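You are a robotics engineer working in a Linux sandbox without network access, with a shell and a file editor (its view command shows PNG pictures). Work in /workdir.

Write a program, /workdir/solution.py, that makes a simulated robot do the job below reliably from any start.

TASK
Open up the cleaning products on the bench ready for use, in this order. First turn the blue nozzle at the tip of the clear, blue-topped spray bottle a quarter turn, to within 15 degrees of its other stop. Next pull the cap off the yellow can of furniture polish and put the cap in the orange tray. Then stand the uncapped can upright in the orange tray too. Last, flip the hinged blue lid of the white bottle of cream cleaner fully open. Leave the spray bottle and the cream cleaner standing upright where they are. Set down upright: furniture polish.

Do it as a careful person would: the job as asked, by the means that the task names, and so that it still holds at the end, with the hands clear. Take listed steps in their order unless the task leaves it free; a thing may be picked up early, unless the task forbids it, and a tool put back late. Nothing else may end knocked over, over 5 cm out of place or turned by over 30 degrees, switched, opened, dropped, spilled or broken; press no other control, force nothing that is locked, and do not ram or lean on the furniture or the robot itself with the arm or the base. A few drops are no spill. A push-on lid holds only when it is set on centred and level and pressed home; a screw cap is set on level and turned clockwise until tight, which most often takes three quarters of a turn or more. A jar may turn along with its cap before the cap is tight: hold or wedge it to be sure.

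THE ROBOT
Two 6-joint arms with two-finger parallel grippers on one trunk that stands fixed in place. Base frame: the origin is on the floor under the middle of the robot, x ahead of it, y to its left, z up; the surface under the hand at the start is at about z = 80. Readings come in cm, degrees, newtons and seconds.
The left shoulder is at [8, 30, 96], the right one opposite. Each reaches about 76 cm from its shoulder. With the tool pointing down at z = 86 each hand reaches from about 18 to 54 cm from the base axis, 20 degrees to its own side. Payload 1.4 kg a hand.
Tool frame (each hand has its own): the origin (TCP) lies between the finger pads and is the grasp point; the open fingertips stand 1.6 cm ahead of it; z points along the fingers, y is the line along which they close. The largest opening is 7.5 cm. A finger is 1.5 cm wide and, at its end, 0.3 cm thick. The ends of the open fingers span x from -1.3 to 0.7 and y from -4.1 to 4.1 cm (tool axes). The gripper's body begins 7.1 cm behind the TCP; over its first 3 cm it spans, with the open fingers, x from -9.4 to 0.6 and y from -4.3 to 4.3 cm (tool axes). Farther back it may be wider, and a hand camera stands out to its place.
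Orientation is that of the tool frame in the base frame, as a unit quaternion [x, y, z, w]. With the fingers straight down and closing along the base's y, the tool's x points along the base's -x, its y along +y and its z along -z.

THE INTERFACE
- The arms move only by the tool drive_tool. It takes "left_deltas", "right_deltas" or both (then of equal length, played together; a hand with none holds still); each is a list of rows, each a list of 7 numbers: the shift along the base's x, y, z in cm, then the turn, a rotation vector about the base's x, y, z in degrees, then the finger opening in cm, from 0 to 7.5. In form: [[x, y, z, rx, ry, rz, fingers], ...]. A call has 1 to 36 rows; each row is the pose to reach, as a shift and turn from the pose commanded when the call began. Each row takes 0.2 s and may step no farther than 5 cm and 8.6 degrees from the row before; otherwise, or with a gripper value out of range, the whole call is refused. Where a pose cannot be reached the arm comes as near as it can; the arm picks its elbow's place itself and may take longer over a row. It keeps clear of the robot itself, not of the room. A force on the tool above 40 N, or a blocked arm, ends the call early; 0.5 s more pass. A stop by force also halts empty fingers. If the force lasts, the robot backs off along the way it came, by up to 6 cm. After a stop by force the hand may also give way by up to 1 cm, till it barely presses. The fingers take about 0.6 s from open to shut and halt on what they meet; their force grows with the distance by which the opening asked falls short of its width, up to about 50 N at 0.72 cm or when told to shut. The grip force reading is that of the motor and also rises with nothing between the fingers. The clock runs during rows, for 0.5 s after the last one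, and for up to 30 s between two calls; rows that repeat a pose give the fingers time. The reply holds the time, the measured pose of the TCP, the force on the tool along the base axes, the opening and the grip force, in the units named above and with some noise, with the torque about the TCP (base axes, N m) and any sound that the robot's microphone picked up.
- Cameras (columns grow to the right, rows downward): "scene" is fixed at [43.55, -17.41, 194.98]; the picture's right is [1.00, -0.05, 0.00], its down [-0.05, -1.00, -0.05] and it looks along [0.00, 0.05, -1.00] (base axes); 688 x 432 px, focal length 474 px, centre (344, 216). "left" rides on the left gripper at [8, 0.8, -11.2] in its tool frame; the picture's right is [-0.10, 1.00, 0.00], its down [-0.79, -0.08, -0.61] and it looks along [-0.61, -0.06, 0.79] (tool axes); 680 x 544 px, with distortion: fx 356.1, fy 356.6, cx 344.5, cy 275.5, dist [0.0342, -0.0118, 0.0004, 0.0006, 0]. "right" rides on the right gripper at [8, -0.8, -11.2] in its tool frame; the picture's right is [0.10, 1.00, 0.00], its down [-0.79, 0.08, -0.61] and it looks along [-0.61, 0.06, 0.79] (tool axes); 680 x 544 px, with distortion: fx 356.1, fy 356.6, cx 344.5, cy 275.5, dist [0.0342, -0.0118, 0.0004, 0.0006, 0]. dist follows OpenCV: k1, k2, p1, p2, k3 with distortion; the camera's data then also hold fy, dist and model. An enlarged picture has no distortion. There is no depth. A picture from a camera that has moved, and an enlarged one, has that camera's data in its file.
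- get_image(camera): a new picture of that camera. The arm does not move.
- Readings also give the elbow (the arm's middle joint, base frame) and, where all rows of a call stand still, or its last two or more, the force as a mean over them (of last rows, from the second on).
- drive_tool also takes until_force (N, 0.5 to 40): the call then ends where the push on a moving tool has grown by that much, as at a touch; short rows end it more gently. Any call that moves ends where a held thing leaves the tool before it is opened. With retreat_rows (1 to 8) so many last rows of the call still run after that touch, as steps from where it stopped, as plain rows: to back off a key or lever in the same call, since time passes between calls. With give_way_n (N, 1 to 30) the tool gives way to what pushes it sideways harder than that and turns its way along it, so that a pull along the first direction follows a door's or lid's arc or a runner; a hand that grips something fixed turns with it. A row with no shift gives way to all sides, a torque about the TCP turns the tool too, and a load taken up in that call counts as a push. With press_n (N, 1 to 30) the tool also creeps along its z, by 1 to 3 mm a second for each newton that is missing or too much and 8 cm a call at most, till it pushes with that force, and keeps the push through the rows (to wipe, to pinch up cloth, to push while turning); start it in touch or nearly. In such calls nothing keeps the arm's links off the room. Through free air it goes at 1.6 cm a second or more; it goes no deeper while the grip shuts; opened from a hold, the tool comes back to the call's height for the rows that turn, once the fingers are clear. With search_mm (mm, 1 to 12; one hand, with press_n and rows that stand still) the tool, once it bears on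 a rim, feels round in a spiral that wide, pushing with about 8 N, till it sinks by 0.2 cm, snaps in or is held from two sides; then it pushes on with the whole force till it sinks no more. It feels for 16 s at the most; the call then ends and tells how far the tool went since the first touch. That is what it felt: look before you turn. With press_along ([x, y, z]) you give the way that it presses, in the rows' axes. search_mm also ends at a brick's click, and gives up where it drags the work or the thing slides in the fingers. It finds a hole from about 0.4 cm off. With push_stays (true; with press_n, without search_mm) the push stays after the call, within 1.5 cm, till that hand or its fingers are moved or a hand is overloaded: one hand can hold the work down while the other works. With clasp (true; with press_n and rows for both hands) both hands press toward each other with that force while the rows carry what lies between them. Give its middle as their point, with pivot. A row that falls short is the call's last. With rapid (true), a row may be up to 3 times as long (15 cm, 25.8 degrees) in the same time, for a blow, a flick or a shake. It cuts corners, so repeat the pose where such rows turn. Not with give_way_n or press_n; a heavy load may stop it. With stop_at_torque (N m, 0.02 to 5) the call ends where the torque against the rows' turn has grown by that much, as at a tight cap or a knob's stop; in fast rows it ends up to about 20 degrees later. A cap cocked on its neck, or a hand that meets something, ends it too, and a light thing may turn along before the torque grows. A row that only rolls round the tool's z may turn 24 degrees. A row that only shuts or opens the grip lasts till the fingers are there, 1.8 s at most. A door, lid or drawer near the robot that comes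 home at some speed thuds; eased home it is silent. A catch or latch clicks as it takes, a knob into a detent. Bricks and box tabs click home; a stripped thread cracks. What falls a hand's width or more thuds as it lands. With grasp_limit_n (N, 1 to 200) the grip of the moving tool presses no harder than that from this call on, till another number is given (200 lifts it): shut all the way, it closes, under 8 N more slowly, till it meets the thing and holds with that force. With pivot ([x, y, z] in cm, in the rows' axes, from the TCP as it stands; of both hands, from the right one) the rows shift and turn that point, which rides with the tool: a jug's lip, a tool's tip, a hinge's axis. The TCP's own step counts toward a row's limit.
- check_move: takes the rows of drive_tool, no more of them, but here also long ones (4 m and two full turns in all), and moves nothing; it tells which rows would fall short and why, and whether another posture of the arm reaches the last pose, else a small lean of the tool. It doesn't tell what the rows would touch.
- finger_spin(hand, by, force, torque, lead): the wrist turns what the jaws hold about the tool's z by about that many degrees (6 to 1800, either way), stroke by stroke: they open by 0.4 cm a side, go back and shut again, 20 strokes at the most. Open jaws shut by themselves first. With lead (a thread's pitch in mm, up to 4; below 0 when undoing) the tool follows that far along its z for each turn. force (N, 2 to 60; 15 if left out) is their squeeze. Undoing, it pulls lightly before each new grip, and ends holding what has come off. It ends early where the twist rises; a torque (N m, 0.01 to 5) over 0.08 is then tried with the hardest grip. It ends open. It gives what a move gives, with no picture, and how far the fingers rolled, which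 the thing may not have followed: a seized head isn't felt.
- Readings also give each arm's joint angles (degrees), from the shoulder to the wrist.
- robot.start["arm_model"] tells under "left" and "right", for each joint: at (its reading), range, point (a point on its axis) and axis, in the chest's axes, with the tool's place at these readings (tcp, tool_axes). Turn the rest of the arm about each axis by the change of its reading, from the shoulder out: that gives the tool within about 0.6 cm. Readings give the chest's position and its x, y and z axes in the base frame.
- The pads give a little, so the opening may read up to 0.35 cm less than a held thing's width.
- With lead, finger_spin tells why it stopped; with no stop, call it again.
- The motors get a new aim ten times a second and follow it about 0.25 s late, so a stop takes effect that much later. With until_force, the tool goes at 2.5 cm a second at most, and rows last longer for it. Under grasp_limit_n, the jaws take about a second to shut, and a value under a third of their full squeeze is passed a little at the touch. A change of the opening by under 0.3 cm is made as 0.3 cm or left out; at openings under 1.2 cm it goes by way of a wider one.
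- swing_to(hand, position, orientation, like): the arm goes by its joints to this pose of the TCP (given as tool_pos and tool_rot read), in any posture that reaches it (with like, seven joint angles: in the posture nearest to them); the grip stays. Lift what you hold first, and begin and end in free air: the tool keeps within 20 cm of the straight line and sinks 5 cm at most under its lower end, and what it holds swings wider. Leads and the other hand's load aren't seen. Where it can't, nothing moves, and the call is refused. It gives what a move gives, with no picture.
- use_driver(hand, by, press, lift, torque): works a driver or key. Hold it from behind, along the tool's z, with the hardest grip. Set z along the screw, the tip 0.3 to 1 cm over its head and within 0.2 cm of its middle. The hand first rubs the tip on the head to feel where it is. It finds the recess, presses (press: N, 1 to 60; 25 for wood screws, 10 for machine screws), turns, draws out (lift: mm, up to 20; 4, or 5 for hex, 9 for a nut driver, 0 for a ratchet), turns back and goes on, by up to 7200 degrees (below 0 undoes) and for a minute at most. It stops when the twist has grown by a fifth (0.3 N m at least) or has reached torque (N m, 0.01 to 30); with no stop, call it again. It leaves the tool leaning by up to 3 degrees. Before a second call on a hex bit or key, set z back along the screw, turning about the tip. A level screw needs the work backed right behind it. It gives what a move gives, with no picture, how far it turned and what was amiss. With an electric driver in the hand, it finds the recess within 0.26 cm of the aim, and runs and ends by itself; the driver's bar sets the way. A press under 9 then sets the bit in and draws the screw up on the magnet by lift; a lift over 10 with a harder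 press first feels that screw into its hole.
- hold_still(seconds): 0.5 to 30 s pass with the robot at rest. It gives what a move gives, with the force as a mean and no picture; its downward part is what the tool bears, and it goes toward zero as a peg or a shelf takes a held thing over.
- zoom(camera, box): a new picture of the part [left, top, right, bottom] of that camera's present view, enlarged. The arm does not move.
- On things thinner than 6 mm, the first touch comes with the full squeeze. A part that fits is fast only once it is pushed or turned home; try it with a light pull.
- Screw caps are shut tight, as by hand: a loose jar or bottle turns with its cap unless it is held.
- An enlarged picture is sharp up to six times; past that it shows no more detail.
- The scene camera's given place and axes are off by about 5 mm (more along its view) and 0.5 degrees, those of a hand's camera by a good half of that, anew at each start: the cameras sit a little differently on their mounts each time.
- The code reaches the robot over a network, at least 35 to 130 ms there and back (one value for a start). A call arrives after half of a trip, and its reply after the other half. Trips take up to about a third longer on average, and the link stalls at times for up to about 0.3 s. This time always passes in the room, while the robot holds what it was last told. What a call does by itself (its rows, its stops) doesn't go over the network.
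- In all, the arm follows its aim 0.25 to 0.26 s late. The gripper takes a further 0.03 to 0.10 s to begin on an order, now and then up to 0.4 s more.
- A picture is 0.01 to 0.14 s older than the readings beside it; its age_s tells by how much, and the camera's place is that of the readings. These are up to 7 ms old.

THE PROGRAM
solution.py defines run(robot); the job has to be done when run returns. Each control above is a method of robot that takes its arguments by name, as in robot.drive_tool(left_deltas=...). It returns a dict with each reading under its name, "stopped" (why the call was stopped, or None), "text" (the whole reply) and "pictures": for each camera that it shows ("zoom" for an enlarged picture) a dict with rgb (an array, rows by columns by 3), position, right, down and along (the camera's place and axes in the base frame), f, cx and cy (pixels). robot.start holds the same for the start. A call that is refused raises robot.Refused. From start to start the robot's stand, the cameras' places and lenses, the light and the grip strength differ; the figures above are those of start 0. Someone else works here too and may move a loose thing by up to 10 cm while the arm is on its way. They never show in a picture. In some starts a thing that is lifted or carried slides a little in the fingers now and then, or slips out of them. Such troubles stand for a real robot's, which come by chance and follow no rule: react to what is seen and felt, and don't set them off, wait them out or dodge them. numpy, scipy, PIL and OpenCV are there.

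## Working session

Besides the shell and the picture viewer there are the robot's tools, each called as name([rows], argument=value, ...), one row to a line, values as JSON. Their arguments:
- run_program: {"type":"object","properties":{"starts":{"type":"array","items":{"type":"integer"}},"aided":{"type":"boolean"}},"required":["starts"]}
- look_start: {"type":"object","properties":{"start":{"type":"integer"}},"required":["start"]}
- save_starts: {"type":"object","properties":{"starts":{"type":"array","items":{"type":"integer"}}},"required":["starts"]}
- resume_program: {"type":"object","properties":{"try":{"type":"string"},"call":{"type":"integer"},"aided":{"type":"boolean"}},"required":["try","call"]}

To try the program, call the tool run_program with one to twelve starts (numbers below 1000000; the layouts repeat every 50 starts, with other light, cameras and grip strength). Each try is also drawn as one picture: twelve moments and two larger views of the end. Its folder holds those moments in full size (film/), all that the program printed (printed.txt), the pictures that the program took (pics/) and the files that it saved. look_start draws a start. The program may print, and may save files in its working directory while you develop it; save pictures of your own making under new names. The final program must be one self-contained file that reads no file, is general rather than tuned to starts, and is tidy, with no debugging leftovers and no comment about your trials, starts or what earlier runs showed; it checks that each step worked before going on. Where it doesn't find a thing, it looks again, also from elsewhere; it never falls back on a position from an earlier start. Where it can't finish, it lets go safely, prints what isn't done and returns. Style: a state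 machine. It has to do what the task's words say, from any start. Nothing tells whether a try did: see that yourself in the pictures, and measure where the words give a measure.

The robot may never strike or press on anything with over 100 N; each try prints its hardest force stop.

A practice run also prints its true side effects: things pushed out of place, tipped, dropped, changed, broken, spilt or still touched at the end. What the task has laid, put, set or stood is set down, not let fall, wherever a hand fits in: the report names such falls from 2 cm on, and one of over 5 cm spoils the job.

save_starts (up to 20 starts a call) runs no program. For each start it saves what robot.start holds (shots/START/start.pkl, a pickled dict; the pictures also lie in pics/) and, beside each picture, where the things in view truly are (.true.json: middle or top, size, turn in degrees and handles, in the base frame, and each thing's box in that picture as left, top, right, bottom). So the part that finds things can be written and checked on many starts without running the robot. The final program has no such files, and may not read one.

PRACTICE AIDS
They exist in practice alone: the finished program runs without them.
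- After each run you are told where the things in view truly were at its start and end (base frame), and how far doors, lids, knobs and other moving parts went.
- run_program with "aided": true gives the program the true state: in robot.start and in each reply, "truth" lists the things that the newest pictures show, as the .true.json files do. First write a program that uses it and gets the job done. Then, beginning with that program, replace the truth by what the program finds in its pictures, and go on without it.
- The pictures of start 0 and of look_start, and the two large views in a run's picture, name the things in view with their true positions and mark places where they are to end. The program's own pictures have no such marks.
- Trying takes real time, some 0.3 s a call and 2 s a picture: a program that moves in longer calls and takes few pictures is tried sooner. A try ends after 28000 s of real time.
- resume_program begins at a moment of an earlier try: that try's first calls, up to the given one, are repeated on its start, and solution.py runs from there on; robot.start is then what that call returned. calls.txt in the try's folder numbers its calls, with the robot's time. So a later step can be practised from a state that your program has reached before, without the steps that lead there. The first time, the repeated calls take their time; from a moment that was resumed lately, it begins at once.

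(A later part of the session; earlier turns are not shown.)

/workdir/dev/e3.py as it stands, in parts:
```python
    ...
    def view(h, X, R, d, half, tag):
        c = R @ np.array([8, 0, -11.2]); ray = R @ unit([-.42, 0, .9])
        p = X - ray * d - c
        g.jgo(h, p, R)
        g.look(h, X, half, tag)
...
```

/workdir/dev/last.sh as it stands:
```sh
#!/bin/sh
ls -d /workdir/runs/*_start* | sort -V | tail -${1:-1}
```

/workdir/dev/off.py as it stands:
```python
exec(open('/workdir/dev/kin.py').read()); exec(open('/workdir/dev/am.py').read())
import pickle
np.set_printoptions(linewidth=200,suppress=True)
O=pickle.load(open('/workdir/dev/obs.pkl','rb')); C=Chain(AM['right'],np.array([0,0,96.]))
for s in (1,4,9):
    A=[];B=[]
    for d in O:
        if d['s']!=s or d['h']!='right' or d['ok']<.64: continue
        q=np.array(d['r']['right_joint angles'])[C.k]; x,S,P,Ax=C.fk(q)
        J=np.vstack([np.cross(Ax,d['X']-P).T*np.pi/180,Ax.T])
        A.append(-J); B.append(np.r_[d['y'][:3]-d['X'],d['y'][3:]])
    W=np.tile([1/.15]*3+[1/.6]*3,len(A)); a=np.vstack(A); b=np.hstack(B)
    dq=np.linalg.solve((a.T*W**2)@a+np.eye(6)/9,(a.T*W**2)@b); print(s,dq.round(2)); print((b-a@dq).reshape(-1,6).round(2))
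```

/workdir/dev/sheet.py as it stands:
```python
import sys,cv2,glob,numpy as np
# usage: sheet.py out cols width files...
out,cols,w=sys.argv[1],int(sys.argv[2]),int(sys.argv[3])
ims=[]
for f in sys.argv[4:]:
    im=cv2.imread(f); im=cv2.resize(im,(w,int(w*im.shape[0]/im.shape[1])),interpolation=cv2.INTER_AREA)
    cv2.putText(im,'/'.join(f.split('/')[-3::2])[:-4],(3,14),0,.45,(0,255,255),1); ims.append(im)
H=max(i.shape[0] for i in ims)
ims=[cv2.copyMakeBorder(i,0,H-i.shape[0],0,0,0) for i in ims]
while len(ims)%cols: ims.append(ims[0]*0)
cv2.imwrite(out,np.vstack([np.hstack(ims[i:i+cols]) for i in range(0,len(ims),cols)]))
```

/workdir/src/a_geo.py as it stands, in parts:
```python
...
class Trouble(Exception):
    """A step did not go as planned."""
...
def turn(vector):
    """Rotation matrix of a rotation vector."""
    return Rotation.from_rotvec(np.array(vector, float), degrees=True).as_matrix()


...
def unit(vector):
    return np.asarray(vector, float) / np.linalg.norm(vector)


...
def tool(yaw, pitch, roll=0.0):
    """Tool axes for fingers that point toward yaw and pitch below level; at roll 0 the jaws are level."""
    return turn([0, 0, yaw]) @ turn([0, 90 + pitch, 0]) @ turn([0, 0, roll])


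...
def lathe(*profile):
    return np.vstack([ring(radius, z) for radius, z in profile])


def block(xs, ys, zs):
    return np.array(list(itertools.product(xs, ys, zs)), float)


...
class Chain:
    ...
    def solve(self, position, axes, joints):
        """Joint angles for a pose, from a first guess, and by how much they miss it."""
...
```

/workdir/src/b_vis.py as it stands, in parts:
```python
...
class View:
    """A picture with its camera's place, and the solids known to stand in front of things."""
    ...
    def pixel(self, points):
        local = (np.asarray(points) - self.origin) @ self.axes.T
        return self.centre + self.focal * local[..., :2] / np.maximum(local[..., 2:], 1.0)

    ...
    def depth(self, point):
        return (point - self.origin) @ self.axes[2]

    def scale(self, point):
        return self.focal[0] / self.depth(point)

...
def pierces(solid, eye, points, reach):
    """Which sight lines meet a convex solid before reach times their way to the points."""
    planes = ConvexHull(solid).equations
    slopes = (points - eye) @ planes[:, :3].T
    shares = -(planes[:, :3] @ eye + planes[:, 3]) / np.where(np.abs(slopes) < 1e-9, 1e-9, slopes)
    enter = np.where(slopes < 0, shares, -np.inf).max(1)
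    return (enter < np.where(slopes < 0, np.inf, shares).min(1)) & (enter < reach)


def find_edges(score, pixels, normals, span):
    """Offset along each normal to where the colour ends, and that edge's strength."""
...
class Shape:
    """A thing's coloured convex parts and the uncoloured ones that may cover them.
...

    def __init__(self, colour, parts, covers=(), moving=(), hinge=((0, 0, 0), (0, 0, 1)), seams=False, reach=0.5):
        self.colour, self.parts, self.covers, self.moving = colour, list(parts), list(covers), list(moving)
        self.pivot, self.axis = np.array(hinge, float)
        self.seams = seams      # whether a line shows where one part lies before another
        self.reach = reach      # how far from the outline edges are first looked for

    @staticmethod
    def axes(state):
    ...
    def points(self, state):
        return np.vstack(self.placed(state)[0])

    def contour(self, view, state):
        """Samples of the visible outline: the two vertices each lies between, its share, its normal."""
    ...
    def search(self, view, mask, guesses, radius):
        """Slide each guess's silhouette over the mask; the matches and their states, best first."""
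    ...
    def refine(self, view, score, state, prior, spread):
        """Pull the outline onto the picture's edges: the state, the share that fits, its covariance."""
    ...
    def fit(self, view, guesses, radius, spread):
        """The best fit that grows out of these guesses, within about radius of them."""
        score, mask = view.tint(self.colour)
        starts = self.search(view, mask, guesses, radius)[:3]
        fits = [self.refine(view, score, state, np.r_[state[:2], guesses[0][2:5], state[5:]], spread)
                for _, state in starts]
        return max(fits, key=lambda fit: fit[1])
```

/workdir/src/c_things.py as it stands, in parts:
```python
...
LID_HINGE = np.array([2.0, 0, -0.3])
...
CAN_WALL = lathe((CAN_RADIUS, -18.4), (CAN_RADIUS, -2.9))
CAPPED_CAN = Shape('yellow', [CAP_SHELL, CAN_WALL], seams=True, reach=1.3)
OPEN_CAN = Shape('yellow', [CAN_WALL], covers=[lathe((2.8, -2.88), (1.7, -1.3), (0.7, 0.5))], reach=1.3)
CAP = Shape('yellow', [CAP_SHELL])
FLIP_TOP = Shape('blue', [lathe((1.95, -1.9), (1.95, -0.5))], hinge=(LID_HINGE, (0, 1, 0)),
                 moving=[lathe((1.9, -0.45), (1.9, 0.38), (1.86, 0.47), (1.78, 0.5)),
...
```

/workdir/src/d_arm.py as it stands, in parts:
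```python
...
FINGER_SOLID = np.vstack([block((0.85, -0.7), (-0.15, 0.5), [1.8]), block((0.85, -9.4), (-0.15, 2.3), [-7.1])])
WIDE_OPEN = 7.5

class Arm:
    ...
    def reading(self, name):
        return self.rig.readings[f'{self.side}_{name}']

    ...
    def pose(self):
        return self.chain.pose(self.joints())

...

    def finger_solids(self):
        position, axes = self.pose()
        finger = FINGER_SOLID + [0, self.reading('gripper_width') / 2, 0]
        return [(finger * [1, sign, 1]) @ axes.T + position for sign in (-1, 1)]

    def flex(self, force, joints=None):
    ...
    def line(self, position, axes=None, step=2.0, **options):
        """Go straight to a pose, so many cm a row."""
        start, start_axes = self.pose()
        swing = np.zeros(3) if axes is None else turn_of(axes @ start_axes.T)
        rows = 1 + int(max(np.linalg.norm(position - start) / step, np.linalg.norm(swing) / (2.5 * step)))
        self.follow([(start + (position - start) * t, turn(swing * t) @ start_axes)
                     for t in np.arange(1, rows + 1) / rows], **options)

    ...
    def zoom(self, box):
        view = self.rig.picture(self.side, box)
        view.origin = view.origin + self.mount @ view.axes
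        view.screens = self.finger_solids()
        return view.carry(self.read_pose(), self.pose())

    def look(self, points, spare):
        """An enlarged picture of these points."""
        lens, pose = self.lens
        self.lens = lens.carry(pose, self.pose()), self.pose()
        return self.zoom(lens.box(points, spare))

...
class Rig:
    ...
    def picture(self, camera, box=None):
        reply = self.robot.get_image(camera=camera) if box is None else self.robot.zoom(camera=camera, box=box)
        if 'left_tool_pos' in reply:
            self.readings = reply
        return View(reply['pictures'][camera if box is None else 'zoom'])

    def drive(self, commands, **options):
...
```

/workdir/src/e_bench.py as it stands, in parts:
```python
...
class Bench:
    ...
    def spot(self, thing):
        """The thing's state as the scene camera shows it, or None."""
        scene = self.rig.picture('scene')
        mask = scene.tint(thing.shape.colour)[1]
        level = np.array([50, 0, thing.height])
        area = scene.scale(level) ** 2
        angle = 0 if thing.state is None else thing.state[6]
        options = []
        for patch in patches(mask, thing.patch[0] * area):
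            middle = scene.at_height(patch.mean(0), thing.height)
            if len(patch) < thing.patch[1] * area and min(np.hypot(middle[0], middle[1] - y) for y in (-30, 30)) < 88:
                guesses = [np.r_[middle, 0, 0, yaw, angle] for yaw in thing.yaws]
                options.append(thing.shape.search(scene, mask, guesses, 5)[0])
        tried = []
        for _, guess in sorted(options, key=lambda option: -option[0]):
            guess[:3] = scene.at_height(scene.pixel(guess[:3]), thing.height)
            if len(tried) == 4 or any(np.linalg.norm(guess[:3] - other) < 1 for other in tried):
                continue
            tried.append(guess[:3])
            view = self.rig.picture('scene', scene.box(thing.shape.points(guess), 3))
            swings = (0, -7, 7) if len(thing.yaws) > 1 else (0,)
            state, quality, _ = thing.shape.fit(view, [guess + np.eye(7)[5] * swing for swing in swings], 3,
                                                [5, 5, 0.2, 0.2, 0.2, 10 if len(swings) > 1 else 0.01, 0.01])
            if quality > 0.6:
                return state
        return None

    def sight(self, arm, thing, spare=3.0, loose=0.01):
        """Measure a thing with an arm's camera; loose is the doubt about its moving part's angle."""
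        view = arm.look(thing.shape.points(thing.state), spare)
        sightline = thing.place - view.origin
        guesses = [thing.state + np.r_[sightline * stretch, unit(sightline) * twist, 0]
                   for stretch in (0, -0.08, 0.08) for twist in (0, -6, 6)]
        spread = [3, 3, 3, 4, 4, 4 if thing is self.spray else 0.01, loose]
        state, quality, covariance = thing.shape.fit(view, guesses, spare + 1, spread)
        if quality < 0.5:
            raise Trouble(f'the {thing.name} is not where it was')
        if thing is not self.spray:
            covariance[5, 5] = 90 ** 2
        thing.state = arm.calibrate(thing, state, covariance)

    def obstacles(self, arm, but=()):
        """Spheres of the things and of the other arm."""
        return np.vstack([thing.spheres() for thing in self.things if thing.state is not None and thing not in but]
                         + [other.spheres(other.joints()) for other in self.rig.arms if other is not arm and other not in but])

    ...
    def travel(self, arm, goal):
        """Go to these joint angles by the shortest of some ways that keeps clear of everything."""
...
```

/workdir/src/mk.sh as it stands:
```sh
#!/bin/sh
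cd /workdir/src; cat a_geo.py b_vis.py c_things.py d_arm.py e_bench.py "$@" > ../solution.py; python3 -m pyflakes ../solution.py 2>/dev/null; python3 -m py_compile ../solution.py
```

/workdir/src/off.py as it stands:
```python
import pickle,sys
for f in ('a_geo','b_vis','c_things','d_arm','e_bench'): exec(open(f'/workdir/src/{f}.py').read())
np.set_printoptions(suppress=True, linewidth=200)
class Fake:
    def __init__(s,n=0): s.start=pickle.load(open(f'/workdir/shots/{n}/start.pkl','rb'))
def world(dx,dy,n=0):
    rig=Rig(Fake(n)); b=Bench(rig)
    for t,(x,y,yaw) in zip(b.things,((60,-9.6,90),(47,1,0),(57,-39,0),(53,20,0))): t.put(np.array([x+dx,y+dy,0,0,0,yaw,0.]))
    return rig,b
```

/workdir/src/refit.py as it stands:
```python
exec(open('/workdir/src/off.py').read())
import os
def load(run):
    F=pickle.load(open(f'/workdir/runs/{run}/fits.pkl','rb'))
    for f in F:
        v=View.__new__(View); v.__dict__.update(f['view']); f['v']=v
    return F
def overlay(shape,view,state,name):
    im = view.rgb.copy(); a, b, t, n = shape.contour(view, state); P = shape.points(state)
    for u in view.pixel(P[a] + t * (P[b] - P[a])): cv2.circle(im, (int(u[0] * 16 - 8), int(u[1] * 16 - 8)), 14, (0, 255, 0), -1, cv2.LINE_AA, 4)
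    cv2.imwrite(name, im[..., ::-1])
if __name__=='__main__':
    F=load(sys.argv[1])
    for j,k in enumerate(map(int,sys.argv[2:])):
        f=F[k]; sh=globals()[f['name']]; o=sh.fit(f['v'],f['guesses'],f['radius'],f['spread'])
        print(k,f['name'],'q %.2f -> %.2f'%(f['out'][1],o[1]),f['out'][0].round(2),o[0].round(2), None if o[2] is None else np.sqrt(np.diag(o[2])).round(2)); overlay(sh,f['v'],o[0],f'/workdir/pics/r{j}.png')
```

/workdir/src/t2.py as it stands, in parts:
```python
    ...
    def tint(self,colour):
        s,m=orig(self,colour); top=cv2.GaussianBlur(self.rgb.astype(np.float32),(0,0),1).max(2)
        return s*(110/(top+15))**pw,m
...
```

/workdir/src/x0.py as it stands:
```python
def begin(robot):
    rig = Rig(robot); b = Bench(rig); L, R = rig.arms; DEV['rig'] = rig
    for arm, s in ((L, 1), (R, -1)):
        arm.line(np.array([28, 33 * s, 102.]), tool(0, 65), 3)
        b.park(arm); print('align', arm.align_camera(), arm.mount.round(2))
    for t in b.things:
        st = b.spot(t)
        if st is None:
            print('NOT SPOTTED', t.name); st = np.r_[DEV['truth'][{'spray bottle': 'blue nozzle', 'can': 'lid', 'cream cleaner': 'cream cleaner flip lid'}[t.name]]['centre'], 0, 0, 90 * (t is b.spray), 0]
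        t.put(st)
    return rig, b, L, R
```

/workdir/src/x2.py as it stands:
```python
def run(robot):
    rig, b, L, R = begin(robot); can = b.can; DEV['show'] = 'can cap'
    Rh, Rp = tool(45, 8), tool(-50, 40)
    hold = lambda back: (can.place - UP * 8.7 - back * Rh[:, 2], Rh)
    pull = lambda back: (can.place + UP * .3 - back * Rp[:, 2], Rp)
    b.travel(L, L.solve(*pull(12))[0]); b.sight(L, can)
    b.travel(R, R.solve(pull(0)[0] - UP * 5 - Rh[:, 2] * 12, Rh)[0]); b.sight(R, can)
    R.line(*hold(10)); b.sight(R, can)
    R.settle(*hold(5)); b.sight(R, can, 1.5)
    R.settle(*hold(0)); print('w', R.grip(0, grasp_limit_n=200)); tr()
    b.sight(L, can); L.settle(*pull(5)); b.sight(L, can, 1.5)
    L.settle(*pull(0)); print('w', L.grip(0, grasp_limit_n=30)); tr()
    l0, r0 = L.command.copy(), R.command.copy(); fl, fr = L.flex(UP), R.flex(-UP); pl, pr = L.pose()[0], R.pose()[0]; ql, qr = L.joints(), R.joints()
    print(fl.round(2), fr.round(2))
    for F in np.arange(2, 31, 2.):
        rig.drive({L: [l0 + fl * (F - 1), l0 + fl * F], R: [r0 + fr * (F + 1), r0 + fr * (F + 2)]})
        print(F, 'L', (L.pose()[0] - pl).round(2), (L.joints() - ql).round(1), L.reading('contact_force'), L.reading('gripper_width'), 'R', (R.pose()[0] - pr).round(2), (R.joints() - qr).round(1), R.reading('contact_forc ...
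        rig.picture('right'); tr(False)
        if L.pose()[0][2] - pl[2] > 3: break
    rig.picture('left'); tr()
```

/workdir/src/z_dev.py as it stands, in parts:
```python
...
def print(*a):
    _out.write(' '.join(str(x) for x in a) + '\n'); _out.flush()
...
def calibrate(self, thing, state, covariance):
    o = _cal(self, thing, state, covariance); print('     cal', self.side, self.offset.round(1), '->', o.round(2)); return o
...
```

View /workdir/pics/r1.png

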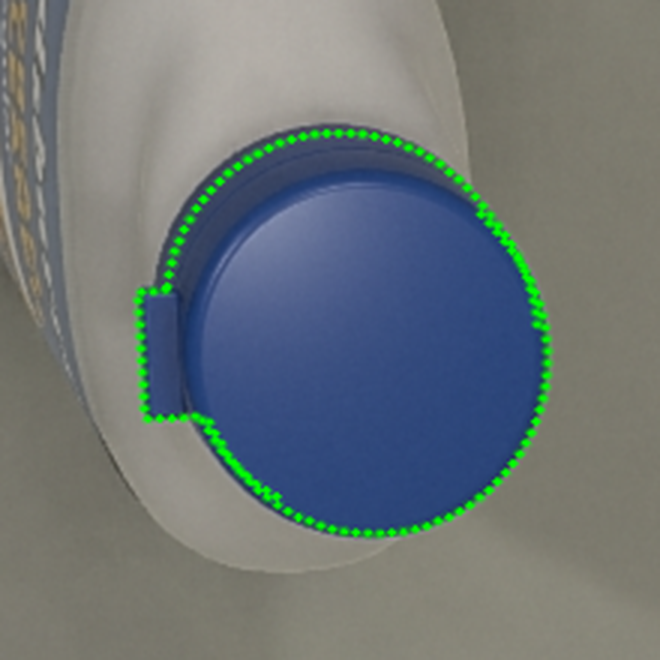

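```bash
cd /workdir/src; cat > t3.py <<'E'
__name__='x'; exec(open('/workdir/src/refit.py').read())
import glob
P0=np.array([1.97,-2.0,1.92,.5,2.4,.66,-.35,-.1,.1])
def make(P):
    rb,z0,rl,zt,lo,lw,l0,l1,bv=P
    return Shape('blue',[lathe((rb,z0),(rb,-.5))],hinge=(LID_HINGE,(0,1,0)),moving=[lathe((rl,-.45),(rl,zt-bv),(rl-.3*bv,zt-.3*bv),(rl-bv,zt)),block((-lo,-1.7),(-lw,lw),(l0,l1))])
V=[]
for r in ('005_start0','006_start0','007_start0','007_start1','007_start2','007_start9','009_start0','014_start1','014_start4','014_start9'):
    for e in pickle.load(open(f'/workdir/runs/{r}/log.pkl','rb')):
        if 'cream cleaner flip lid' not in e['truth'] or e['pic']['f']<700: continue
        t=e['truth']['cream cleaner flip lid']
        if abs(t['now'])>1: continue
        v=View(e['pic']); X=np.array(t['centre']); u=v.pixel(X)
        if v.depth(X)<5 or (u<20).any() or (u>v.size-20).any() or v.scale(X)<14: continue
        sc=e['cam']=='scene'; sp=[3,3,.7,.3,.3,3,.01] if sc else [3,3,3,4,4,3,.01]
        g=np.r_[X,0,0,0,0]; o=make(P0).fit(v,[g],4,sp)
        print(r,e['cam'],e['tag'],'q %.2f'%o[1],(o[0]-g).round(2),'px/cm %.0f'%v.scale(X))
        if o[1]>.5: V.append(dict(v=v,y=o[0],g=g,sp=np.array(sp),sc=v.tint('blue')[0],n=r+e['cam']))
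P=P0.copy()
for it in range(6):
    A=np.eye(len(P))/.2**2; B=(P0-P)/.2**2; Q=[]
    for d in V:
        sh=make(P); sh.reach=.2; v=d['v']; d['y'],q,_=sh.refine(v,d['sc'],d['y'],np.r_[d['y'][:2],d['g'][2:]],d['sp']); Q.append(q)
        a,b,t,n=sh.contour(v,d['y'])
        def at(PP,y):
            Z=make(PP).points(y); return v.pixel(Z[a]+t*(Z[b]-Z[a]))
        u=at(P,d['y']); off,st=find_edges(d['sc'],u,n,max(3,int(.15*v.scale(d['y'][:3])))); w=np.minimum(1,st/np.median(st))**2/(1+(off/2)**2)/8
        Jp=np.array([((at(P+e,d['y'])-u)*n).sum(1)*1000 for e in np.eye(len(P))*.001]).T; Jy=np.array([((at(P,d['y']+e)-u)*n).sum(1)*100 for e in np.eye(7)*.01]).T
        Hy=Jy.T@(Jy*w[:,None])+np.diag(1/d['sp']**2); C=Jp.T@(Jy*w[:,None]); gy=Jy.T@(w*off)+(np.r_[d['y'][:2],d['g'][2:]]-d['y'])/d['sp']**2
        A+=Jp.T@(Jp*w[:,None])-C@np.linalg.solve(Hy,C.T); B+=Jp.T@(w*off)-C@np.linalg.solve(Hy,gy)
    P=P+np.linalg.solve(A,B); print(P.round(3),np.round(Q,2))
print(np.sqrt(np.diag(np.linalg.inv(A))).round(3))
for d in V: print(d['n'],(d['y']-d['g']).round(2))
E
python3 t3.py
```

```text
005_start0 right lid front q 0.79 [ 1.65  0.35 -0.64  3.21  1.83  0.03 -0.  ] px/cm 77
005_start0 right lid side q 0.78 [ 1.56 -1.24 -0.85  2.38  0.8  -0.29  0.  ] px/cm 77
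005_start0 left cap q 0.96 [ 1.12 -0.75 -1.67 -1.95  0.53 -0.01 -0.  ] px/cm 15
005_start0 left noz front q 0.95 [-0.43 -0.42 -1.29  2.13  2.88 -0.04 -0.  ] px/cm 31
007_start0 scene s lid q 0.87 [-0.3  -0.13  0.29  0.01  0.    0.19  0.  ] px/cm 36
007_start0 right lid front q 0.80 [ 1.73  0.58 -0.62  3.17  1.89  0.02 -0.  ] px/cm 77
007_start0 right lid side q 0.78 [ 1.91 -0.64 -0.91  2.62  1.23  0.47  0.  ] px/cm 77
007_start1 scene s lid q 0.88 [ 0.83 -0.57  0.66  0.02  0.02  0.6   0.  ] px/cm 36
007_start1 right lid front q 0.61 [ 0.24  0.25  1.82 -1.72 -2.04  0.13  0.  ] px/cm 77
007_start1 right lid side q 0.77 [ 1.36 -0.52  1.69 -0.71 -1.56  0.44  0.  ] px/cm 77
007_start2 scene s lid q 0.93 [0.15 0.79 0.22 0.   0.   0.37 0.  ] px/cm 36
007_start2 right lid front q 0.79 [ 1.51  0.16 -1.69  0.97  3.37 -0.04 -0.  ] px/cm 77
007_start2 right lid side q 0.76 [ 1.34 -0.72 -1.18 -0.16  2.76  0.35  0.  ] px/cm 77
007_start9 scene s lid q 0.95 [ 0.33 -0.65  0.16  0.    0.   -0.02  0.  ] px/cm 36
007_start9 right lid front q 0.44 [-1.07 -0.44  2.24  5.45  1.23  0.15 -0.  ] px/cm 77
007_start9 right lid side q 0.73 [-0.13  0.06  1.7   5.28 -6.13  0.07 -0.  ] px/cm 77
009_start0 right  flip q 0.93 [ 1.01  0.49 -1.41  1.5   4.18  0.37 -0.  ] px/cm 91
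009_start0 right  flip q 0.94 [ 1.09  0.29 -1.28  1.27  4.07 -5.85 -0.  ] px/cm 93
009_start0 right  flip q 0.83 [ 1.06  0.09 -1.19  0.96  3.93 -2.81 -0.  ] px/cm 95
009_start0 right  q 0.81 [ 1.12  0.15 -1.14  0.81  4.07 -0.26 -0.  ] px/cm 69
009_start0 right  q 0.80 [ 1.11  0.17 -1.13  0.82  3.9  -0.14 -0.  ] px/cm 69
009_start0 right  q 0.79 [ 1.15  0.11 -1.15  0.79  3.81 -0.15 -0.  ] px/cm 69
009_start0 right  q 0.80 [ 1.07  0.17 -1.15  0.76  3.63 -0.06 -0.  ] px/cm 69
009_start0 right  q 0.81 [ 1.09  0.14 -1.13  0.83  3.67 -0.3  -0.  ] px/cm 69
009_start0 right  q 0.81 [ 1.09  0.18 -1.13  0.95  3.84 -0.49 -0.  ] px/cm 69
009_start0 right  q 0.80 [ 1.09  0.18 -1.12  0.92  3.82 -0.37 -0.  ] px/cm 69
009_start0 right  q 0.79 [ 1.08  0.2  -1.13  0.95  3.82 -0.54 -0.  ] px/cm 69
009_start0 right  q 0.79 [ 1.06  0.16 -1.11  1.    3.81 -0.7  -0.  ] px/cm 69
009_start0 right  q 0.78 [ 1.11  0.24 -1.1   1.03  3.71 -0.68 -0.  ] px/cm 69
009_start0 right  q 0.79 [ 1.06  0.23 -1.08  0.98  3.75 -0.64 -0.  ] px/cm 69
009_start0 right  q 0.80 [ 1.04  0.16 -1.08  1.04  3.81 -0.75 -0.  ] px/cm 69
014_start1 left spray q 0.94 [-0.69 -0.46  2.19  0.63 -3.17  0.05 -0.  ] px/cm 19
014_start4 left spray q 0.97 [ 0.73 -0.62  0.58  0.99  1.41  0.05 -0.  ] px/cm 19
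014_start9 left spray q 0.97 [ 0.5  -0.24 -3.45  3.35 -0.8   0.03 -0.  ] px/cm 19
[ 1.996 -1.943  1.963  0.483  2.37   0.711 -0.322 -0.056  0.195] [0.79 0.78 0.96 0.95 0.91 0.8  0.77 0.9  0.61 0.77 0.93 0.79 0.76 0.95 0.75 0.94 0.94 0.84 0.8  0.8  0.8  0.8  0.81 0.81 0.8  0.79 0.79 0.78 0.79 0.79 0.93 0.97 0.96]
[ 1.995 -1.935  1.973  0.467  2.349  0.718 -0.331 -0.063  0.19 ] [0.98 0.99 0.98 1.   0.96 0.98 0.99 0.97 0.98 0.98 0.95 0.96 0.97 0.96 0.98 0.99 0.99 0.91 0.88 0.88 0.87 0.88 0.88 0.88 0.89 0.88 0.88 0.88 0.88 0.88 1.   1.   0.99]
[ 1.995 -1.932  1.975  0.467  2.345  0.724 -0.332 -0.063  0.191] [1.   0.98 1.   1.   0.96 0.99 0.99 0.96 1.   1.   0.95 0.99 0.98 0.97 0.98 0.99 1.   0.92 0.88 0.87 0.88 0.88 0.88 0.89 0.88 0.88 0.87 0.87 0.88 0.87 1.   1.   0.99]
[ 1.994 -1.929  1.975  0.47   2.345  0.727 -0.33  -0.063  0.191] [1.   0.99 1.   1.   0.96 1.   0.99 0.97 0.99 1.   0.92 0.99 0.98 0.97 1.   0.99 1.   0.91 0.88 0.88 0.87 0.88 0.89 0.89 0.89 0.88 0.87 0.88 0.88 0.88 1.   1.   0.99]
[ 1.994 -1.925  1.975  0.474  2.344  0.728 -0.326 -0.058  0.192] [1.   0.98 1.   1.   0.96 1.   1.   0.97 0.99 1.   0.93 0.99 0.98 0.97 0.99 0.99 1.   0.91 0.88 0.88 0.87 0.88 0.89 0.89 0.89 0.88 0.88 0.88 0.88 0.88 1.   1.   0.99]
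[ 1.994 -1.925  1.975  0.473  2.344  0.728 -0.327 -0.058  0.192] [1.   0.98 1.   1.   0.96 0.99 0.99 0.97 1.   1.   0.93 0.99 0.98 0.97 0.99 0.99 0.99 0.91 0.88 0.88 0.88 0.88 0.88 0.89 0.89 0.87 0.88 0.87 0.87 0.87 1.   1.   0.99]
[0.008 0.018 0.008 0.017 0.016 0.02  0.025 0.022 0.009]
005_start0right [ 0.76  0.2  -0.65  3.34  1.83 -0.11 -0.  ]
005_start0right [ 0.93 -0.6  -0.86  2.38  0.64 -2.93  0.  ]
005_start0left [ 1.46 -1.54 -1.67 -0.19  1.34  0.02  0.  ]
005_start0left [-0.44 -0.65 -1.34  0.04  3.01  0.07  0.  ]
007_start0scene [-0.31 -0.14  0.18  0.01  0.   -0.8   0.  ]
007_start0right [ 0.83  0.42 -0.64  3.33  1.85 -0.11 -0.  ]
007_start0right [ 1.08 -0.26 -0.91  2.66  1.09  0.36 -0.  ]
007_start1scene [ 0.91 -0.66  0.39  0.02 -0.   -1.08  0.  ]
007_start1right [ 0.55  0.27  1.92 -1.67 -2.69 -0.06 -0.  ]
007_start1right [ 0.53 -0.13  1.59 -0.59 -1.8  -0.53  0.  ]
007_start2scene [ 0.17  0.75 -0.29 -0.02 -0.01 -0.23 -0.  ]
007_start2right [ 0.64  0.02 -1.64  0.98  3.19 -0.12 -0.  ]
007_start2right [ 0.54 -0.34 -1.17 -0.16  2.65 -0.77 -0.  ]
007_start9scene [ 0.48 -0.7  -0.29 -0.   -0.    0.06 -0.  ]
007_start9right [-0.87  0.41  1.59  5.48 -5.96 -0.62 -0.  ]
009_start0right [ 1.2   0.56 -1.47  2.35  2.06  0.17 -0.  ]
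009_start0right [ 1.24  0.36 -1.33  2.31  2.04 -5.98 -0.  ]
009_start0right [ 1.2   0.16 -1.24  2.33  2.02 -3.11  0.  ]
009_start0right [ 1.26  0.21 -1.19  2.35  2.31 -0.6   0.  ]
009_start0right [ 1.24  0.23 -1.18  2.4   2.21 -0.54  0.  ]
009_start0right [ 1.29  0.18 -1.19  2.41  2.09 -0.58  0.  ]
009_start0right [ 1.21  0.23 -1.19  2.4   1.92 -0.51  0.  ]
009_start0right [ 1.22  0.2  -1.18  2.41  1.9  -0.66  0.  ]
009_start0right [ 1.21  0.24 -1.18  2.41  1.93 -0.75  0.  ]
009_start0right [ 1.2   0.23 -1.17  2.42  1.95 -0.66  0.  ]
009_start0right [ 1.18  0.25 -1.18  2.42  1.95 -0.68  0.  ]
009_start0right [ 1.16  0.21 -1.15  2.44  1.93 -0.88  0.  ]
009_start0right [ 1.18  0.27 -1.14  2.47  1.92 -0.71  0.  ]
009_start0right [ 1.14  0.27 -1.13  2.46  1.9  -0.78  0.  ]
009_start0right [ 1.13  0.2  -1.13  2.5   1.86 -0.84  0.  ]
014_start1left [-0.66 -0.86  2.14 -1.15 -4.   -0.06 -0.  ]
014_start4left [ 0.79 -1.12  0.5  -1.19  1.01  0.08  0.  ]
014_start9left [ 0.47 -0.16 -3.46  1.74 -1.49 -0.02 -0.  ]
```

```bash
cd /workdir/src; python3 - <<'E'
s=open('c_things.py').read()
a=s.index("FLIP_TOP ="); b=s.index("TRAY =")
s=s[:a]+'''FLIP_TOP = Shape('blue', [lathe((2.0, -1.93), (2.0, -0.5))], hinge=(LID_HINGE, (0, 1, 0)),
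                 moving=[lathe((1.98, -0.45), (1.98, 0.28), (1.92, 0.41), (1.78, 0.47)),
                         block((-2.35, -1.7), (-0.73, 0.73), (-0.33, -0.06))])
'''+s[b:]
open('c_things.py','w').write(s)
s=open('d_arm.py').read()
s=s.replace('''    def finger_solids(self):
        position, axes = self.pose()
        finger = FINGER_SOLID + [0, self.reading('gripper_width') / 2, 0]
        return [(finger * [1, sign, 1]) @ axes.T + position for sign in (-1, 1)]
''','''    def solids(self):
        """The two fingers and the palm as convex solids."""
        position, axes = self.pose()
        finger = FINGER_SOLID + [0, self.reading('gripper_width') / 2, 0]
        return [solid @ axes.T + position for solid in (finger, finger * [1, -1, 1], PALM_SOLID)]
''')
s=s.replace("WIDE_OPEN = 7.5","PALM_SOLID = np.vstack([block((0.6, -9.4), (-4.3, 4.3), (-7.1, -10)), block((-1.5, -12), (-3, 3), [-22])])\nWIDE_OPEN = 7.5")
s=s.replace("        view.screens = self.finger_solids()\n","")
s=s.replace("        return View(reply['pictures'][camera if box is None else 'zoom'])\n","""        view = View(reply['pictures'][camera if box is None else 'zoom'])
        view.screens = self.left.solids() + self.right.solids()
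        return view
""")
open('d_arm.py','w').write(s)
s=open('b_vis.py').read()
s=s.replace("    return (enter < np.where(slopes < 0, np.inf, shares).min(1)) & (enter < reach)","    leave = np.where(slopes < 0, np.inf, shares).min(1)\n    return (enter < leave) & (leave > 0) & (enter < reach)")
open('b_vis.py','w').write(s)
E
sed -i 's/if quality < 0.5:/if quality < 0.4:/' e_bench.py; ./mk.sh x0.py x2.py z_dev.py
```

```text
(no output)
```

run_program(starts=[0], aided=true)

```text
start 0: the program ran to its end; ended at 29 s after 25 calls; force stops 0; side effects: none; picture: runs/018_start0/film.png
truly, at the start (base frame, cm): blue nozzle middle [60.0, -9.6, 106.4], turned to 0.0 degrees (shut 0.0, open 90.0); furniture polish can middle [47.0, 1.0, 89.7], turned -90.0 degrees; tray top [53.0, 20.0, 80.4], turned 0.0 degrees; cream cleaner flip lid middle [57.0, -39.0, 101.0], turned to -0.0 degrees (shut 0.0, open 150.0); plastic tray middle [53.0, 20.0, 82.6], turned 0.0 degrees; cream cleaner middle [57.0, -39.0, 90.3], turned -90.0 degrees; checked cloth middle [58.4, 21.0, 80.7], its own corners [[64.6, 27.7, 80.9], [64.2, 28.0, 81.0], [64.4, 26.2, 81.3], [63.9, 26.1, 81.3]], 26% lying open; blue-topped spray bottle middle [60.0, -15.0, 90.7], turned -90.0 degrees; spray head middle [60.0, -14.8, 94.1], turned -90.0 degrees; lid middle [47.0, 1.0, 99.0], turned -90.0 degrees; blue trigger middle [60.0, -9.5, 102.8], turned to -0.0 degrees (shut 0.0, open 30.0); top drawer middle [64.0, 37.0, 68.6], slid to 0.0 (shut 0.0, open 47.5); second drawer middle [64.0, 37.0, 56.4], slid to 0.0 (shut 0.0, open 47.5); sponge middle [84.0, -31.0, 81.6]
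truly, at the end (base frame, cm): blue nozzle middle [60.0, -9.6, 106.4], turned to 0.0 degrees (shut 0.0, open 90.0); furniture polish can middle [47.0, 1.0, 89.7], turned -90.0 degrees; tray top [53.0, 20.0, 80.4], turned 0.0 degrees; cream cleaner flip lid middle [57.0, -39.0, 101.0], turned to -0.0 degrees (shut 0.0, open 150.0); lid middle [47.0, 1.0, 99.0], turned -90.0 degrees; blue-topped spray bottle middle [60.0, -15.0, 90.7], turned -90.0 degrees; blue trigger middle [60.0, -9.5, 102.8], turned to -0.0 degrees (shut 0.0, open 30.0); spray head middle [60.0, -14.8, 94.1], turned -90.0 degrees; plastic tray middle [53.0, 20.0, 82.6], turned 0.0 degrees; checked cloth middle [58.4, 21.0, 80.7], its own corners [[64.6, 27.7, 80.9], [64.2, 28.0, 81.0], [64.4, 26.2, 81.3], [63.9, 26.1, 81.3]], 26% lying open; cream cleaner middle [57.0, -39.0, 90.3], turned -90.0 degrees
truly, parts that move: blue nozzle turns from 0 (shut) to 90 (open) degrees: 0 at the start, 0 to 0 on the way, 0 at the end; cream cleaner flip lid turns from 0 (shut) to 150 (open) degrees: -0 at the start, -0 to -0 on the way, -0 at the end; blue trigger turns from 0 (shut) to 30 (open) degrees: -0 at the start, -0 to -0 on the way, -0 at the end; top drawer slides from 0 (shut) to 475 (open) mm: 0 at the start, 0 to 0 on the way, 0 at the end; second drawer slides from 0 (shut) to 475 (open) mm: 0 at the start, 0 to 0 on the way, 0 at the end
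```

```bash
cd /workdir; tail -n +8 $(dev/last.sh)/out.txt
```

```text
  fit5 CAPPED_CAN left q 0.78 [47.45  0.77 97.8  -2.76 -0.38  2.07  0.  ] d [ 0.81 -0.44 -1.2  -2.76 -0.38  2.07  0.  ]
     cal left [ 0.5 -1.5 -0.9  2.1  1.  -0.6] -> [46.93  1.11 98.86 -2.   -1.29  1.86  0.  ]
  fit6 CAPPED_CAN right q 0.66 [47.65  1.55 97.92  3.4   1.65  4.18  0.  ] d [ 0.73  0.44 -0.95  5.4   2.94  2.32  0.  ]
     cal right [ 0.3 -1.7  0.2  0.2 -0.  -2.6] -> [47.35  1.69 99.09  2.23 -1.29  4.84  0.  ]
  fit7 CAPPED_CAN right q 0.59 [47.71  1.66 99.51  2.81 -1.21  4.84  0.  ] d [ 0.36 -0.03  0.42  0.58  0.08  0.    0.  ]
     cal right [ 0.8 -1.1 -0.5  0.9  0.9 -3.1] -> [47.94  1.95 99.21  2.05 -1.23  4.58  0.  ]
  settle 3 [-0.04 -0.   -0.09]
  fit8 CAPPED_CAN right q 0.40 [ 49.88   4.34 102.89   4.52  -2.96   4.58   0.  ] d [ 1.94  2.39  3.68  2.46 -1.73  0.    0.  ]
Traceback (most recent call last):
  File "solution.py", line 784, in run
    try: _run(robot)
         ~~~~^^^^^^^
  File "solution.py", line 715, in run
    R.settle(*hold(5)); b.sight(R, can, 1.5)
                        ~~~~~~~^^^^^^^^^^^^^
  File "solution.py", line 649, in sight
    raise Trouble(f'the {thing.name} is not where it was')
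<run_path>.Trouble: the can is not where it was
```

```bash
cd /workdir/src; python3 - <<'E'
s=open('b_vis.py').read()
s=s.replace('''        fits = [self.refine(view, score, state, np.r_[state[:2], guesses[0][2:5], state[5:]], spread)
                for _, state in starts]
        return max(fits, key=lambda fit: fit[1])
''','''        return max((self.refine(view, score, state, guesses[0], spread) for state in starts), key=lambda fit: fit[1])
''').replace("        starts = self.search(view, mask, guesses, radius)[:3]\n","        starts = [guesses[0]] + [state for _, state in self.search(view, mask, guesses, radius)[:3]]\n")
s=s.replace('"""The best fit that grows out of these guesses, within about radius of them."""','"""The best fit that grows out of these guesses; spread is the doubt about the first of them."""')
open('b_vis.py','w').write(s)
s=open('e_bench.py').read()
a=s.index("    def sight("); b=s.index("    def obstacles(")
s=s[:a]+'''    def sight(self, arm, thing, again=False, loose=0.01):
        """Measure a thing with an arm's camera.

        With again, this arm has just seen it and it must not have moved since. loose is the doubt
        about its moving part's angle.
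        """
        expected = thing.state * [1, 1, 1, 0, 0, 1, 1]
        view = arm.look(thing.shape.points(expected), 1.5 if again else 3.5)
        sightline = thing.place - view.origin
        tries = [(0, 0)] if again else itertools.product((0, -0.08, 0.08), (0, -6, 6))
        guesses = [expected + np.r_[sightline * stretch, unit(sightline) * twist, 0] for stretch, twist in tries]
        spread = np.array([0.5, 0.5, 0.5, 1.2, 1.2, 2.5, loose] if again else [3, 3, 3, 4, 4, 4, loose])
        state, quality, covariance = thing.shape.fit(view, guesses, 2 if again else 4.5, spread)
        if quality < thing.shape.enough or np.linalg.norm(state[:3] - thing.place) > (1.5 if again else 5):
            raise Trouble(f'the {thing.name} is not where it was')
        if thing is not self.spray:
            state[5], covariance[5, 5] = expected[5], 90 ** 2
        thing.state = arm.calibrate(thing, state, covariance)

'''+s[b:]
s=s.replace("if quality > 0.6:","if quality > thing.shape.enough:")
open('e_bench.py','w').write(s)
s=open('b_vis.py').read()
s=s.replace("seams=False, reach=0.5):","\n                 seams=False, reach=0.5, enough=0.6):").replace("(0, 0, 1)), \n","(0, 0, 1)),\n")
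s=s.replace("edges are first looked for\n","edges are first looked for\n        self.enough = enough    # the share of the outline that has to fit\n")
open('b_vis.py','w').write(s)
s=open('c_things.py').read()
s=s.replace("reach=1.3)","reach=1.3, enough=0.42)")
open('c_things.py','w').write(s)
s=open('x2.py').read()
s=s.replace("    b.travel(L, L.solve(*pull(12))[0]); b.sight(L, can)\n","""    sp = b.spray; Rl = tool(-65, 25); b.travel(L, L.solve(sp.place + [-10, 30, 1] - Rl @ [8, 0, -11.2], Rl)[0]); b.sight(L, sp)
    Rr = tool(15, 0, -90); b.travel(R, R.solve(sp.place - Rr[:, 2] * 11, Rr)[0]); b.sight(R, sp)
    Rr = turn([0, 30, 0]) @ Rr; R.line(sp.place - Rr[:, 2] * 8, Rr); b.sight(R, sp, True)
    b.travel(L, L.solve(*pull(12))[0]); b.sight(L, can)
""").replace("R.line(*hold(10)); b.sight(R, can)","R.line(*hold(10)); b.sight(R, can, True)").replace("can, 1.5)","can, True)")
open('x2.py','w').write(s)
E
./mk.sh x0.py x2.py z_dev.py
```

```text
(no output)
```

run_program(starts=[0], aided=true)

```text
start 0: the program ran to its end; ended at 62 s after 54 calls; force stops 0; side effects: polish is still touched; polish/cap is still touched; picture: runs/019_start0/film.png
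truly, at the start (base frame, cm): blue nozzle middle [60.0, -9.6, 106.4], turned to 0.0 degrees (shut 0.0, open 90.0); furniture polish can middle [47.0, 1.0, 89.7], turned -90.0 degrees; tray top [53.0, 20.0, 80.4], turned 0.0 degrees; cream cleaner flip lid middle [57.0, -39.0, 101.0], turned to -0.0 degrees (shut 0.0, open 150.0); plastic tray middle [53.0, 20.0, 82.6], turned 0.0 degrees; cream cleaner middle [57.0, -39.0, 90.3], turned -90.0 degrees; checked cloth middle [58.4, 21.0, 80.7], its own corners [[64.6, 27.7, 80.9], [64.2, 28.0, 81.0], [64.4, 26.2, 81.3], [63.9, 26.1, 81.3]], 26% lying open; blue-topped spray bottle middle [60.0, -15.0, 90.7], turned -90.0 degrees; spray head middle [60.0, -14.8, 94.1], turned -90.0 degrees; lid middle [47.0, 1.0, 99.0], turned -90.0 degrees; blue trigger middle [60.0, -9.5, 102.8], turned to -0.0 degrees (shut 0.0, open 30.0); top drawer middle [64.0, 37.0, 68.6], slid to 0.0 (shut 0.0, open 47.5); second drawer middle [64.0, 37.0, 56.4], slid to 0.0 (shut 0.0, open 47.5); sponge middle [84.0, -31.0, 81.6]
truly, at the end (base frame, cm): blue nozzle middle [60.0, -9.6, 106.4], turned to 0.0 degrees (shut 0.0, open 90.0); furniture polish can middle [46.9, 0.9, 89.8], turned -90.0 degrees; tray top [53.0, 20.0, 80.4], turned 0.0 degrees; cream cleaner flip lid middle [57.0, -39.0, 101.0], turned to -0.0 degrees (shut 0.0, open 150.0); lid middle [46.9, 0.9, 99.2], turned -90.0 degrees; blue trigger middle [60.0, -9.5, 102.8], turned to -0.0 degrees (shut 0.0, open 30.0); spray head middle [60.0, -14.8, 94.1], turned -90.0 degrees; blue-topped spray bottle middle [60.0, -15.0, 90.7], turned -90.0 degrees; plastic tray middle [53.0, 20.0, 82.6], turned 0.0 degrees; checked cloth middle [58.4, 21.0, 80.7], its own corners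 [[64.6, 27.7, 80.9], [64.2, 28.0, 81.0], [64.4, 26.2, 81.3], [63.9, 26.1, 81.3]], 26% lying open; cream cleaner middle [57.0, -39.0, 90.3], turned -90.0 degrees; measuring jug middle [87.5, 15.0, 87.2], turned 110.0 degrees; top drawer middle [64.0, 37.0, 68.6], slid to 0.0 (shut 0.0, open 47.5)
truly, parts that move: blue nozzle turns from 0 (shut) to 90 (open) degrees: 0 at the start, 0 to 0 on the way, 0 at the end; cream cleaner flip lid turns from 0 (shut) to 150 (open) degrees: -0 at the start, -0 to -0 on the way, -0 at the end; blue trigger turns from 0 (shut) to 30 (open) degrees: -0 at the start, -0 to -0 on the way, -0 at the end; top drawer slides from 0 (shut) to 475 (open) mm: 0 at the start, 0 to 0 on the way, 0 at the end; second drawer slides from 0 (shut) to 475 (open) mm: 0 at the start, 0 to 0 on the way, 0 at the end
```

```bash
cd /workdir; tail -n +8 $(dev/last.sh)/out.txt
```

```text
  fit5 SPRAY left q 0.98 [ 60.33  -9.82 105.54  -0.39   2.23  89.72  -0.  ] d [ 0.53 -0.3  -0.86 -0.39  2.23 -0.27 -0.  ]
     cal left [ 0.1 -1.   0.1 -0.2  0.4 -1.1] -> [ 60.34  -9.71 106.42   0.02   0.17  89.48  -0.  ]
  fit6 SPRAY right q 0.89 [ 61.23  -9.41 104.97   0.79   2.61  90.84   0.  ] d [ 0.89  0.3  -1.45  0.79  2.61  1.36  0.  ]
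     cal right [ 0.7 -1.4  0.7 -1.1  0.9 -1.8] -> [ 60.7   -9.47 106.41   0.06   0.68  90.63   0.  ]
  fit7 SPRAY right q 0.95 [ 60.52  -9.91 106.32   0.42   0.78  90.61   0.  ] d [-0.18 -0.44 -0.09  0.42  0.78 -0.03 -0.  ]
     cal right [ 1.4 -1.4  1.2 -1.9  2.3 -1.8] -> [ 60.45  -9.73 106.38  -0.04   0.16  90.16   0.  ]
  fit8 CAPPED_CAN left q 0.78 [47.62  1.01 98.67 -2.17 -1.8  -0.56  0.  ] d [ 0.97 -0.21 -0.33 -2.17 -1.8  -0.56  0.  ]
     cal left [ 0.2 -1.  -0.6  1.   0.5 -1.3] -> [47.36  1.08 98.79 -1.83 -1.53 -0.16  0.  ]
  fit9 CAPPED_CAN right q 0.65 [47.47  1.34 99.24  2.74 -1.34 -0.1   0.  ] d [ 0.11  0.26  0.45  2.74 -1.34  0.06  0.  ]
     cal right [ 1.5 -1.8  1.6 -1.9  2.2 -2. ] -> [47.21  1.35 99.19  2.6  -1.42  0.05  0.  ]
  fit10 CAPPED_CAN right q 0.51 [47.12  1.44 99.32  0.68  0.22 -0.13  0.  ] d [-0.09  0.08  0.13  0.68  0.22 -0.18  0.  ]
     cal right [ 1.4 -1.3  1.2 -1.8  2.1 -2.1] -> [47.31  1.52 99.25  0.57  0.17  0.05  0.  ]
  settle 2 [0.04 0.01 0.02]
  fit11 CAPPED_CAN right q 0.53 [47.33  1.44 99.33  0.4   0.38  0.06  0.  ] d [ 0.03 -0.07  0.08  0.4   0.38  0.01  0.  ]
     cal right [ 1.4 -0.9  0.8 -1.9  2.1 -2.2] -> [47.49  1.52 99.26  0.36  0.3   0.06  0.  ]
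  settle 5 [0.12 0.09 0.15]
w 5.54
   T can=[46.9, 1.1, 89.8]/0 cap=[46.9, 1.1, 99.0]/0
  fit12 CAPPED_CAN left q 0.80 [47.09  1.34 98.9  -1.66 -0.45 -0.21  0.  ] d [-0.4  -0.18 -0.36 -1.66 -0.45 -0.27  0.  ]
     cal left [ 0.2 -1.  -0.8  1.4  0.6 -1.5] -> [47.03  1.41 98.9  -1.42 -0.45 -0.04  0.  ]
  settle 1 [0.09 0.1  0.01]
  fit13 CAPPED_CAN left q 0.48 [47.12  1.35 99.3  -0.14  0.15 -0.1   0.  ] d [ 0.09 -0.06  0.4  -0.14  0.15 -0.06  0.  ]
     cal left [ 0.1 -0.3 -1.2  0.9  0.2 -1.7] -> [47.41  1.14 99.19 -0.36  0.03 -0.32  0.  ]
  settle 5 [0.5  0.15 0.59]
w 5.6
   T can=[46.9, 1.0, 89.8]/0 cap=[46.9, 1.0, 99.0]/0
[ 0.   -0.35 -0.29 -0.86 -0.11 -0.  ] [ 0.    0.36  0.27  1.31  0.03 -0.  ]
2.0 L [ 0.03 -0.02  0.04] [ 0.  -0.   0.  -0.1 -0.  -0. ] [-2.0, 5.6, 1.2] 5.6 R [-0.09  0.05 -0.11] [ 0.1 -0.1 -0.   0.5  0.1 -0.2] [2.1, 0.8, 0.4]
   T can=[46.9, 1.0, 89.7]/0 cap=[46.9, 1.0, 99.0]/0
4.0 L [ 0.05 -0.04  0.06] [-0.  -0.   0.1 -0.3 -0.1  0. ] [-2.7, 5.7, -1.1] 5.6 R [-0.04 -0.04 -0.22] [ 0.1 -0.  -0.   0.6  0.3 -0.2] [0.9, 0.9, 1.4]
   T can=[46.9, 1.0, 89.7]/0 cap=[46.9, 1.0, 99.0]/0
6.0 L [ 0.09 -0.05  0.11] [-0.1 -0.1  0.2 -0.5 -0.2  0.1] [-2.1, 6.2, -1.0] 5.6 R [-0.09 -0.04 -0.31] [ 0.1  0.   0.   0.8  0.2 -0.3] [-0.3, 0.1, 5.1]
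   T can=[46.9, 1.0, 89.8]/0 cap=[46.9, 1.0, 99.0]/0
  SAID ['heard: pop']
Traceback (most recent call last):
  File "solution.py", line 792, in run
    try: _run(robot)
         ~~~~^^^^^^^
  File "solution.py", line 730, in run
    rig.drive({L: [l0 + fl * (F - 1), l0 + fl * F], R: [r0 + fr * (F + 1), r0 + fr * (F + 2)]})
    ~~~~~~~~~^^^^^^^^^^^^^^^^^^^^^^^^^^^^^^^^^^^^^^^^^^^^^^^^^^^^^^^^^^^^^^^^^^^^^^^^^^^^^^^^^^
  File "solution.py", line 782, in drive
    try: _drive(self, commands, **o)
         ~~~~~~^^^^^^^^^^^^^^^^^^^^^
  File "solution.py", line 596, in drive
    raise Trouble(f'a move was stopped: {stopped}')
<run_path>.Trouble: a move was stopped: stopped in row 2 (right hand): the arm was blocked; the commanded pose is now the measured one
```

```bash
cd /workdir; ls runs/019_start0/film; tail -22 runs/019_start0/calls.txt | tr '\n' ';'; python3 dev/sheet.py pics/s.png 3 600 runs/019_start0/fit1{1,2,3}.jpg $(ls runs/019_start0/pics/*right.png | tail -1) $(ls runs/019_start0/film/*.png | tail -2)
```

```text
00_0s.png
01_5s.png
02_10s.png
03_12s.png
04_12s.png
05_19s.png
06_26s.png
07_39s.png
08_44s.png
09_49s.png
10_57s.png
11_62s.png
33 45.6 s drive_tool;34 46.4 s drive_tool;35 47.2 s drive_tool;36 48.5 s drive_tool;37 48.6 s get_image;38 48.6 s zoom;39 50.3 s drive_tool;40 50.4 s zoom;41 51.7 s drive_tool;42 52.5 s drive_tool;43 53.2 s drive_tool;44 54.0 s drive_tool;45 54.8 s drive_tool;46 56.7 s drive_tool;47 56.8 s get_image;48 57.8 s drive_tool;49 57.8 s get_image;50 58.8 s drive_tool;51 58.9 s get_image;52 59.9 s drive_tool;53 59.9 s get_image;54 61.5 s drive_tool;
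```

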